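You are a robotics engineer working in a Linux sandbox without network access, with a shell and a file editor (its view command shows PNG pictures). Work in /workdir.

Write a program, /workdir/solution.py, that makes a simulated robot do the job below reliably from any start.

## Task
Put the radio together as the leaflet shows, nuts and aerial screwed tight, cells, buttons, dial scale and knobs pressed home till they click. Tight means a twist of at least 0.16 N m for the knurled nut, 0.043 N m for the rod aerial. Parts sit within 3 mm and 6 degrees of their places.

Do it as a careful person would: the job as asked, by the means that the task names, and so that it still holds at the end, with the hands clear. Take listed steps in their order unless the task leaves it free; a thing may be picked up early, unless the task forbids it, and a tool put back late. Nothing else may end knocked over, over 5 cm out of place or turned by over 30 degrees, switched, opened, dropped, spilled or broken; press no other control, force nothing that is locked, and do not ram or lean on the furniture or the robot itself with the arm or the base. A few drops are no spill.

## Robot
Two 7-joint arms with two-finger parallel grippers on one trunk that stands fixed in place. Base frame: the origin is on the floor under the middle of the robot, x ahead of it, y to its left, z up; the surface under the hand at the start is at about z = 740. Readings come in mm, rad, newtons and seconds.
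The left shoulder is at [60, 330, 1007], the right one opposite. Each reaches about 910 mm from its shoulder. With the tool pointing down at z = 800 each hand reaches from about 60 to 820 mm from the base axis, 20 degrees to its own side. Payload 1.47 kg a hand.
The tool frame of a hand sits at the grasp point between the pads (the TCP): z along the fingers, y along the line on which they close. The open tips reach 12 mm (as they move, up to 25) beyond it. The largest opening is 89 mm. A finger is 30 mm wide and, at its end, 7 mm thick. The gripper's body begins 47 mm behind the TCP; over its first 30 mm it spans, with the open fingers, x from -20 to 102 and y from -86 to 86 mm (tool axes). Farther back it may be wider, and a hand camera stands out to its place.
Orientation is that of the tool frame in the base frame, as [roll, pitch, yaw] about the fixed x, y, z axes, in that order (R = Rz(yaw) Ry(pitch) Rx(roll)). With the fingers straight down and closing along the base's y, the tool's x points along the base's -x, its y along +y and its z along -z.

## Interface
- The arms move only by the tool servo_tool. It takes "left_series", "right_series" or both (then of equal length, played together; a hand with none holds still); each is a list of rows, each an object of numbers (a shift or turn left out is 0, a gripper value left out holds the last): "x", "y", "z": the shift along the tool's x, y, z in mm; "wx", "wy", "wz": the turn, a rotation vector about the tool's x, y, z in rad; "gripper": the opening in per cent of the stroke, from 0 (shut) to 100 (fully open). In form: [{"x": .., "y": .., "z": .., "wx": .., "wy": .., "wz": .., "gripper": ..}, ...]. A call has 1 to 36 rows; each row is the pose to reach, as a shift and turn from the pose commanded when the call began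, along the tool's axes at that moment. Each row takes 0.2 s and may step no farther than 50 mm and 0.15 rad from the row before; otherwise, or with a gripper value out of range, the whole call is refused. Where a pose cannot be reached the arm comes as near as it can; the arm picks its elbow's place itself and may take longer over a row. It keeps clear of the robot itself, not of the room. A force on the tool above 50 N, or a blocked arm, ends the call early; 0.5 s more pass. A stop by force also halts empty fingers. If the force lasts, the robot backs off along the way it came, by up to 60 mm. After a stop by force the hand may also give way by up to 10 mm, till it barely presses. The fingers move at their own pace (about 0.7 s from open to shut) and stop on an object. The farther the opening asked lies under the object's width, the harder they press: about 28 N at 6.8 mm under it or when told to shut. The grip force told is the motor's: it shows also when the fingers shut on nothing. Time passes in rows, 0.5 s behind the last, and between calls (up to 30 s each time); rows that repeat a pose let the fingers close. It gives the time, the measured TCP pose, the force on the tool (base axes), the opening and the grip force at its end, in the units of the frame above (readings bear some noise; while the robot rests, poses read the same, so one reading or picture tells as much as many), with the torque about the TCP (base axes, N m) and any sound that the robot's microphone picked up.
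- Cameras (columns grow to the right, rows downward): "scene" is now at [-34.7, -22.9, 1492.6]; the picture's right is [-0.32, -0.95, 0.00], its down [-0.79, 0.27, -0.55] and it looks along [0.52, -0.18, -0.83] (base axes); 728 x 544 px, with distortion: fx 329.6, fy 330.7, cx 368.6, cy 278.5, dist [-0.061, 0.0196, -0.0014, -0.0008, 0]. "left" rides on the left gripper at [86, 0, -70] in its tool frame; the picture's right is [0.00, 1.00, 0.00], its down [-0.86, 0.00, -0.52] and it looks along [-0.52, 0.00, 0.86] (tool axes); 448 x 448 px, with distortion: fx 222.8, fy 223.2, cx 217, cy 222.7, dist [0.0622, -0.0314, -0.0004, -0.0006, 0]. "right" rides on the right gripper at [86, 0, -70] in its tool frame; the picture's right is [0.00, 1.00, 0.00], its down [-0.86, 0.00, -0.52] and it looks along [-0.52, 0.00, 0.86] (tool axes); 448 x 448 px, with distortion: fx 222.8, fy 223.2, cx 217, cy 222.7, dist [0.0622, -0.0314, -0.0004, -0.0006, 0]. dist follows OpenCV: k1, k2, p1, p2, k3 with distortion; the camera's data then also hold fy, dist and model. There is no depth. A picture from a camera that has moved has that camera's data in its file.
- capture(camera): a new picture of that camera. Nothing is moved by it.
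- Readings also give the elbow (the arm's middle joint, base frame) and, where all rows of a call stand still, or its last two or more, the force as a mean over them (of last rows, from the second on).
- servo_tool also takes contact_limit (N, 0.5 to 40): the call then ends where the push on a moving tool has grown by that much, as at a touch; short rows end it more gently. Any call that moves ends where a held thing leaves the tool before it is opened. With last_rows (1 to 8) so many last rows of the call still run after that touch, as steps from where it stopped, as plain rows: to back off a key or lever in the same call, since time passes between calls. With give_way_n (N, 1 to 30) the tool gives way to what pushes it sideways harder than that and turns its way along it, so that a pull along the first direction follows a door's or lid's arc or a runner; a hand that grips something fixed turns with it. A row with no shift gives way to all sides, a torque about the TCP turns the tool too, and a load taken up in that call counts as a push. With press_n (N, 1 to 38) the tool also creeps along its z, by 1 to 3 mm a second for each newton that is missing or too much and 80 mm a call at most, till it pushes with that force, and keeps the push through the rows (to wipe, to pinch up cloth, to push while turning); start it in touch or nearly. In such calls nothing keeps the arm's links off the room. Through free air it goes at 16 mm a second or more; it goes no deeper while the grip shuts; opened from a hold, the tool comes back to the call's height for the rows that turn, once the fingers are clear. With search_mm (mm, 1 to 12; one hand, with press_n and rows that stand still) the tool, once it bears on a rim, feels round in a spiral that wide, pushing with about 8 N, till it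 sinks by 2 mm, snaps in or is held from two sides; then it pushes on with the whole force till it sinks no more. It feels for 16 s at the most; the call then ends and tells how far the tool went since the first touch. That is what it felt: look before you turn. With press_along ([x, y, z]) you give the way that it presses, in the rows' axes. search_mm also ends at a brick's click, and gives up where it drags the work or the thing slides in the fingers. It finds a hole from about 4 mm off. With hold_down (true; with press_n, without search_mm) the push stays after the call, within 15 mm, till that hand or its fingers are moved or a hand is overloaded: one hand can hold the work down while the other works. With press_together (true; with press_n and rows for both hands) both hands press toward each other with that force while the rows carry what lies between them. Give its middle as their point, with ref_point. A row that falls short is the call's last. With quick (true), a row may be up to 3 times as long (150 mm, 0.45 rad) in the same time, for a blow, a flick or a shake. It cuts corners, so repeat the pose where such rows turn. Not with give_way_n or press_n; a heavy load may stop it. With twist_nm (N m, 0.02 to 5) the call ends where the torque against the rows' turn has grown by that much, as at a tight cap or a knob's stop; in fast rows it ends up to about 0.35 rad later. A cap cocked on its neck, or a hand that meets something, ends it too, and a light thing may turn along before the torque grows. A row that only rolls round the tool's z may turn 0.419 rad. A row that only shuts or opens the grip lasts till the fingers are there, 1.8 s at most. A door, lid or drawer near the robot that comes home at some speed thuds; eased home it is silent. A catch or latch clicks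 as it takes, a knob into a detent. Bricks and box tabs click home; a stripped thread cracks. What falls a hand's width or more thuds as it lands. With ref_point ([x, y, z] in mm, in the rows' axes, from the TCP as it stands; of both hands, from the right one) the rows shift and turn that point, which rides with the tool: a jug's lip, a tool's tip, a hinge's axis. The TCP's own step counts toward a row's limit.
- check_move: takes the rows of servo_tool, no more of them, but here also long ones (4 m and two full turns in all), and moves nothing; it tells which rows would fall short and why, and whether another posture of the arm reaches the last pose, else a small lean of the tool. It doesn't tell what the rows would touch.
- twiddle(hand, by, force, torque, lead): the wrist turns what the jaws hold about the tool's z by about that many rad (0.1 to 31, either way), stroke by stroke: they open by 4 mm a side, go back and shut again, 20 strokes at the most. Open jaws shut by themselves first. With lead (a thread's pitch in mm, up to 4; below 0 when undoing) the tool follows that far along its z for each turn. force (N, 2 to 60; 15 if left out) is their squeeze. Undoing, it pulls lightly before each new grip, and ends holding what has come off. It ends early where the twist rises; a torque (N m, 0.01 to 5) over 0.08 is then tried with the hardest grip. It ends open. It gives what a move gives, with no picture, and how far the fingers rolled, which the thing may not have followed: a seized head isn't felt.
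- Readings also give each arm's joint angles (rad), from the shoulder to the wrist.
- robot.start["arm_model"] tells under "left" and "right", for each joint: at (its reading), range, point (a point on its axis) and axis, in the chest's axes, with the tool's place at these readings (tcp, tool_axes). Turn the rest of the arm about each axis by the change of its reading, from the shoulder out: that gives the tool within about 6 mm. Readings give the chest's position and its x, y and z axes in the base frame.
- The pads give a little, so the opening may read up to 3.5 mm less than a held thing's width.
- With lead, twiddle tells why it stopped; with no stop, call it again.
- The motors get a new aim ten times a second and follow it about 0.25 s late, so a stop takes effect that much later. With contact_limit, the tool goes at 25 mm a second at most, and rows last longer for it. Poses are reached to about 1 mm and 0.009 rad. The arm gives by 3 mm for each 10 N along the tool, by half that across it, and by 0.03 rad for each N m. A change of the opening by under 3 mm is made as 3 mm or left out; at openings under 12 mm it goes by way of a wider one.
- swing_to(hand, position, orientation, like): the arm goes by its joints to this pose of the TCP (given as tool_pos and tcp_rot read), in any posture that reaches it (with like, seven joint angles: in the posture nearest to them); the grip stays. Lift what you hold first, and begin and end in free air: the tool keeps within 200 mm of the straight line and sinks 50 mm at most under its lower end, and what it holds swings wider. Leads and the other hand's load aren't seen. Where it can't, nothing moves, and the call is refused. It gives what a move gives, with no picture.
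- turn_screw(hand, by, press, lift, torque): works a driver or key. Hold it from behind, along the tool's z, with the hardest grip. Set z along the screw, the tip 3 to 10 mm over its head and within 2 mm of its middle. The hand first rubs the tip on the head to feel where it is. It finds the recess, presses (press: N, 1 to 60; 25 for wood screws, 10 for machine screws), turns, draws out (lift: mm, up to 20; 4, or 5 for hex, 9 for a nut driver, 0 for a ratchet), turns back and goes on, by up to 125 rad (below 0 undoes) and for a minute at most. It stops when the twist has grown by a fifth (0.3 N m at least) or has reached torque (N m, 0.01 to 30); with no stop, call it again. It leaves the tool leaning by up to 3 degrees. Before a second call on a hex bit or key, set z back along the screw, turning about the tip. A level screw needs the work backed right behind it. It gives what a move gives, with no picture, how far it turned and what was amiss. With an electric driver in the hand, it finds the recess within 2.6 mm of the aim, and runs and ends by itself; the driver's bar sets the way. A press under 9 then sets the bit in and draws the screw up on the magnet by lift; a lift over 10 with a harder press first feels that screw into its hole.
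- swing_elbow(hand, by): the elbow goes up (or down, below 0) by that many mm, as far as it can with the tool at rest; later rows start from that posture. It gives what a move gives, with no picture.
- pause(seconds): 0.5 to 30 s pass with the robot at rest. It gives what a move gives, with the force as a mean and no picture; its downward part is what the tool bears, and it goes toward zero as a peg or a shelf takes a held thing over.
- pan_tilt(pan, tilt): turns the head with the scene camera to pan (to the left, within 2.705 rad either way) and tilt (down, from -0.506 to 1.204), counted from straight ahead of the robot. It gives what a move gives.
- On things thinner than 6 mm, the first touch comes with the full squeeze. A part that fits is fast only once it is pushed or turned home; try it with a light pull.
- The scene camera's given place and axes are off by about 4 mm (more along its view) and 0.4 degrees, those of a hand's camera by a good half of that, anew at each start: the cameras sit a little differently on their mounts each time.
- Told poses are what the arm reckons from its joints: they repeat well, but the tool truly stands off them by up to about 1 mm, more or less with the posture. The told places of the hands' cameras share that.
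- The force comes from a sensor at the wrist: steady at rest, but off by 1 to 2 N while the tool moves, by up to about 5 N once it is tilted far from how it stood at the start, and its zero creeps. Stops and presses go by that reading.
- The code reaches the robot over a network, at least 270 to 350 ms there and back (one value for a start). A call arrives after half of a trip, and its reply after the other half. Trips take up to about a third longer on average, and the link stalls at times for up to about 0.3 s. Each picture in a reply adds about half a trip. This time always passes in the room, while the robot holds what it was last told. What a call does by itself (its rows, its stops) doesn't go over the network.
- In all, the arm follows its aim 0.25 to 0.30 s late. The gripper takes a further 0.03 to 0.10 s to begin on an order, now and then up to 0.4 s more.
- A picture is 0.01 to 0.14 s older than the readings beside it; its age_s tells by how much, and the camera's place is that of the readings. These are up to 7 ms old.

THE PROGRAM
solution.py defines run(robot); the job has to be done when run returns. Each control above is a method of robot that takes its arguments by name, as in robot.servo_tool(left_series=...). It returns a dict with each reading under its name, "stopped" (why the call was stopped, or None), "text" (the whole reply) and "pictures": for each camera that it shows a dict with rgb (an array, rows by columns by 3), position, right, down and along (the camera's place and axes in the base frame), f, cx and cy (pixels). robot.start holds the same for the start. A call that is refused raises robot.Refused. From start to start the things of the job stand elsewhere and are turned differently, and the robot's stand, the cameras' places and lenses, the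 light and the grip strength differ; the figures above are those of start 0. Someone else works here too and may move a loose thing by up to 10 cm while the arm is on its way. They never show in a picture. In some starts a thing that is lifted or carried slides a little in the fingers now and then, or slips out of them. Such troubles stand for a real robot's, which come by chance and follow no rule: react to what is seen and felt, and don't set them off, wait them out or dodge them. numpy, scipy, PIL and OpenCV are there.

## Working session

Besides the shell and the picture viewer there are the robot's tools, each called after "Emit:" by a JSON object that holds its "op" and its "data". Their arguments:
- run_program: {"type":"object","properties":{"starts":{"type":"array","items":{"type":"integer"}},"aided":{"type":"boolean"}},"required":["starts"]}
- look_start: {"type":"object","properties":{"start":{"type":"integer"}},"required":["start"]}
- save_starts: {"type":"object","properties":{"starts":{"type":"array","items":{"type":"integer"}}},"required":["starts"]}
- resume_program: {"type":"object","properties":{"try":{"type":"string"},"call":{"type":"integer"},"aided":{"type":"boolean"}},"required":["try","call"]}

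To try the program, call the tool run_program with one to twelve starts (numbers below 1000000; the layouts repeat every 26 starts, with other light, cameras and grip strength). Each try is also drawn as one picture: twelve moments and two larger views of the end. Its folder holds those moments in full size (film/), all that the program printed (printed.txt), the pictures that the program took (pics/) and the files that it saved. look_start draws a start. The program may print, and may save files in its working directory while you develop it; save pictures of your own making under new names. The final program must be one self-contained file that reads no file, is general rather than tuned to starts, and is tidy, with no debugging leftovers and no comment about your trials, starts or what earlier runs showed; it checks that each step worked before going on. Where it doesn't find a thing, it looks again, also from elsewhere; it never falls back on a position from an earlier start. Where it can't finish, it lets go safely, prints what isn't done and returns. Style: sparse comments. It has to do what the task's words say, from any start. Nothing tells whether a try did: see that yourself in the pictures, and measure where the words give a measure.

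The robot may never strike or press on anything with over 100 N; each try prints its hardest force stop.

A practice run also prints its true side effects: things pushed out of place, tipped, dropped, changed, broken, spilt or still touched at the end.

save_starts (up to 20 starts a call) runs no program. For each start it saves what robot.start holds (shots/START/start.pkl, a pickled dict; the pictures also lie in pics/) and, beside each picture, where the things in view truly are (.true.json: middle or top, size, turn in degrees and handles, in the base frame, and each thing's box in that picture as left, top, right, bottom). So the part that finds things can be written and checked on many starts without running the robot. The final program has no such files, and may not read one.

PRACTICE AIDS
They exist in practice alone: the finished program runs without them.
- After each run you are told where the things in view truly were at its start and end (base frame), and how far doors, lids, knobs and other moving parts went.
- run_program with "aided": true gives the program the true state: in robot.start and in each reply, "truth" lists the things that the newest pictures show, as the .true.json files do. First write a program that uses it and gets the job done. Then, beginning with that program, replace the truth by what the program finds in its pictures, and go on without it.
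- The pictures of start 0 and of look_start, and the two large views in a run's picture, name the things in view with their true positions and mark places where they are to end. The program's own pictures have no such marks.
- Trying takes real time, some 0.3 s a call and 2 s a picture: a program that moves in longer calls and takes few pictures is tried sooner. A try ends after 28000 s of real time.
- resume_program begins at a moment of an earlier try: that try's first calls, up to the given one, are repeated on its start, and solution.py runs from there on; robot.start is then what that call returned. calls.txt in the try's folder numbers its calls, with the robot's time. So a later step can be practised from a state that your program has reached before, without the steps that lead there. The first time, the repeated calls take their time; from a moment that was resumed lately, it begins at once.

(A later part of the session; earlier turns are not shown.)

View /workdir/tmp/tops_063b.png

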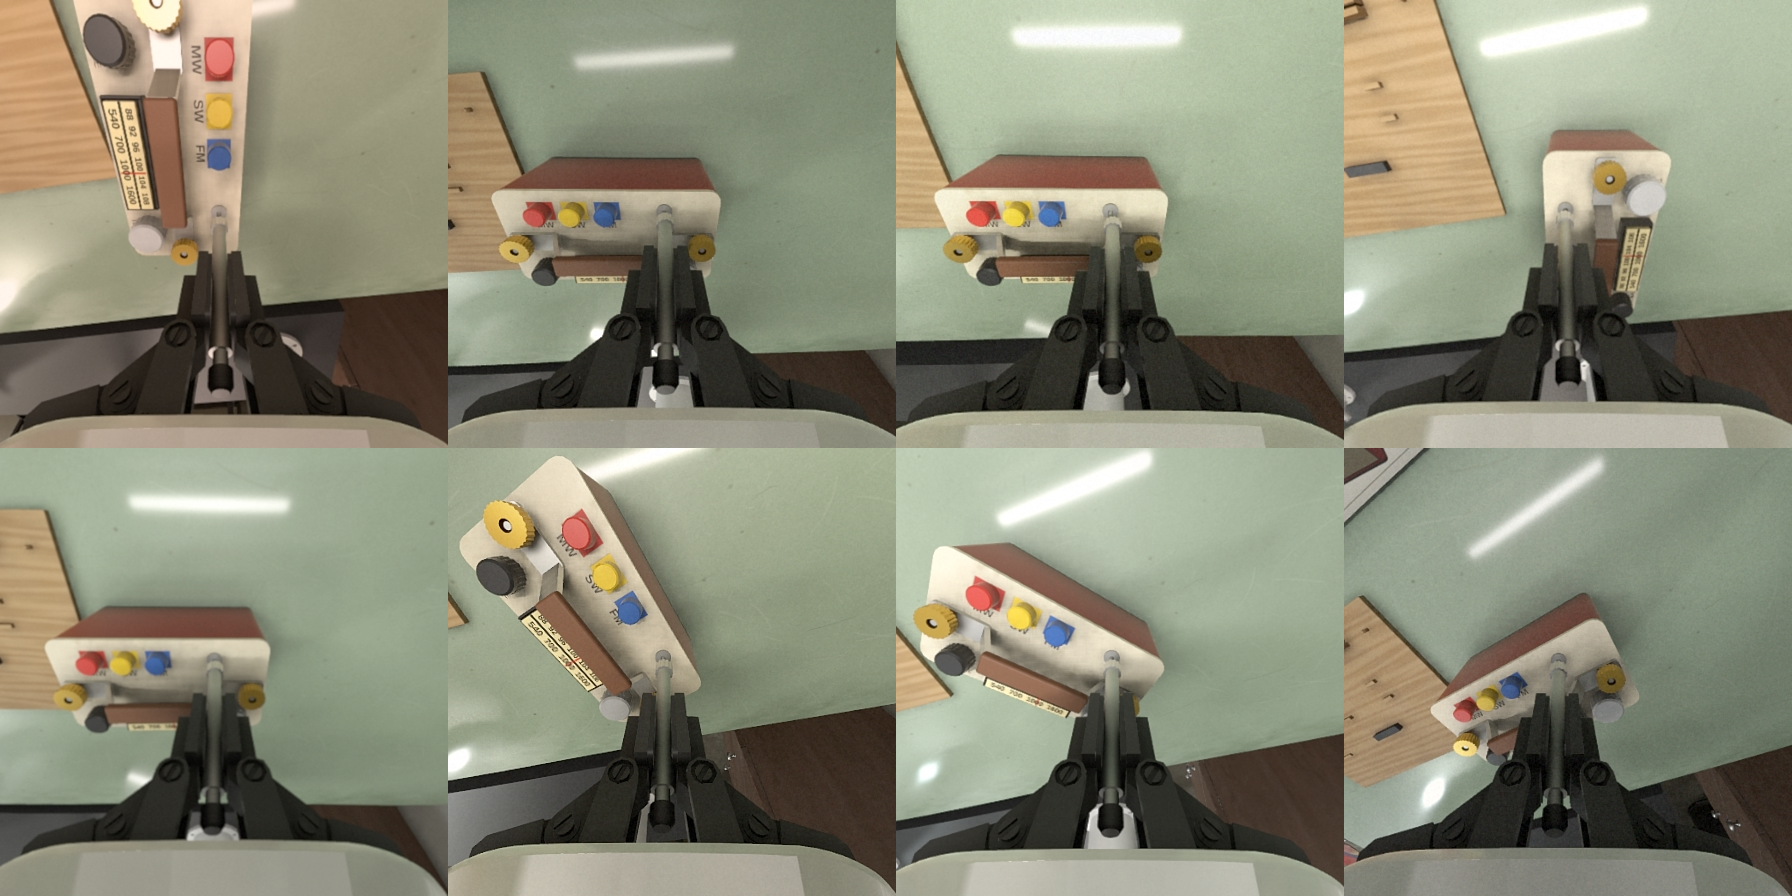

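View /workdir/tmp/end154.png

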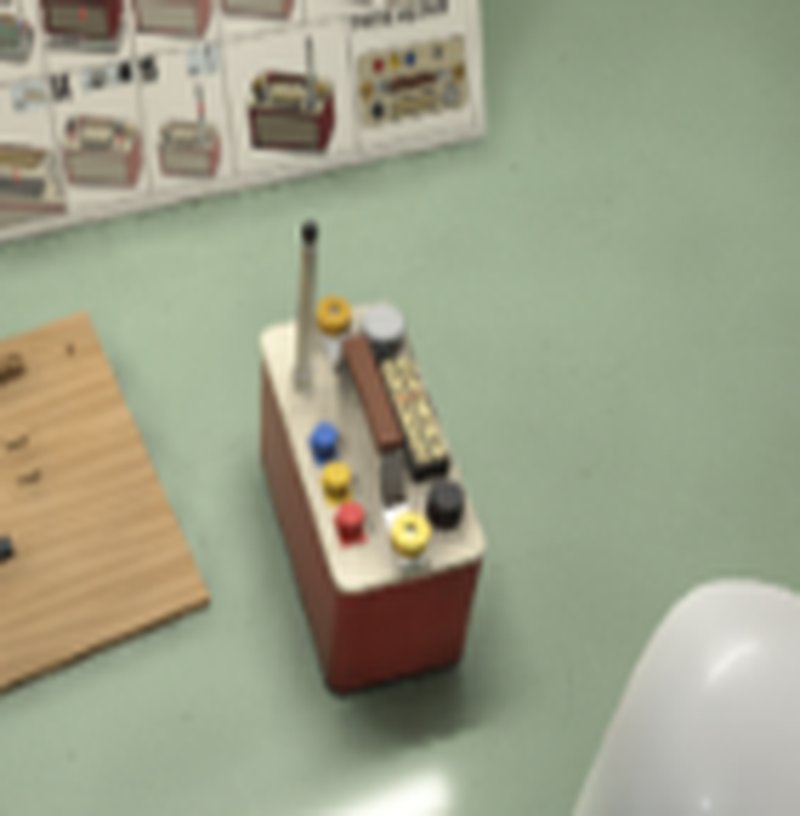

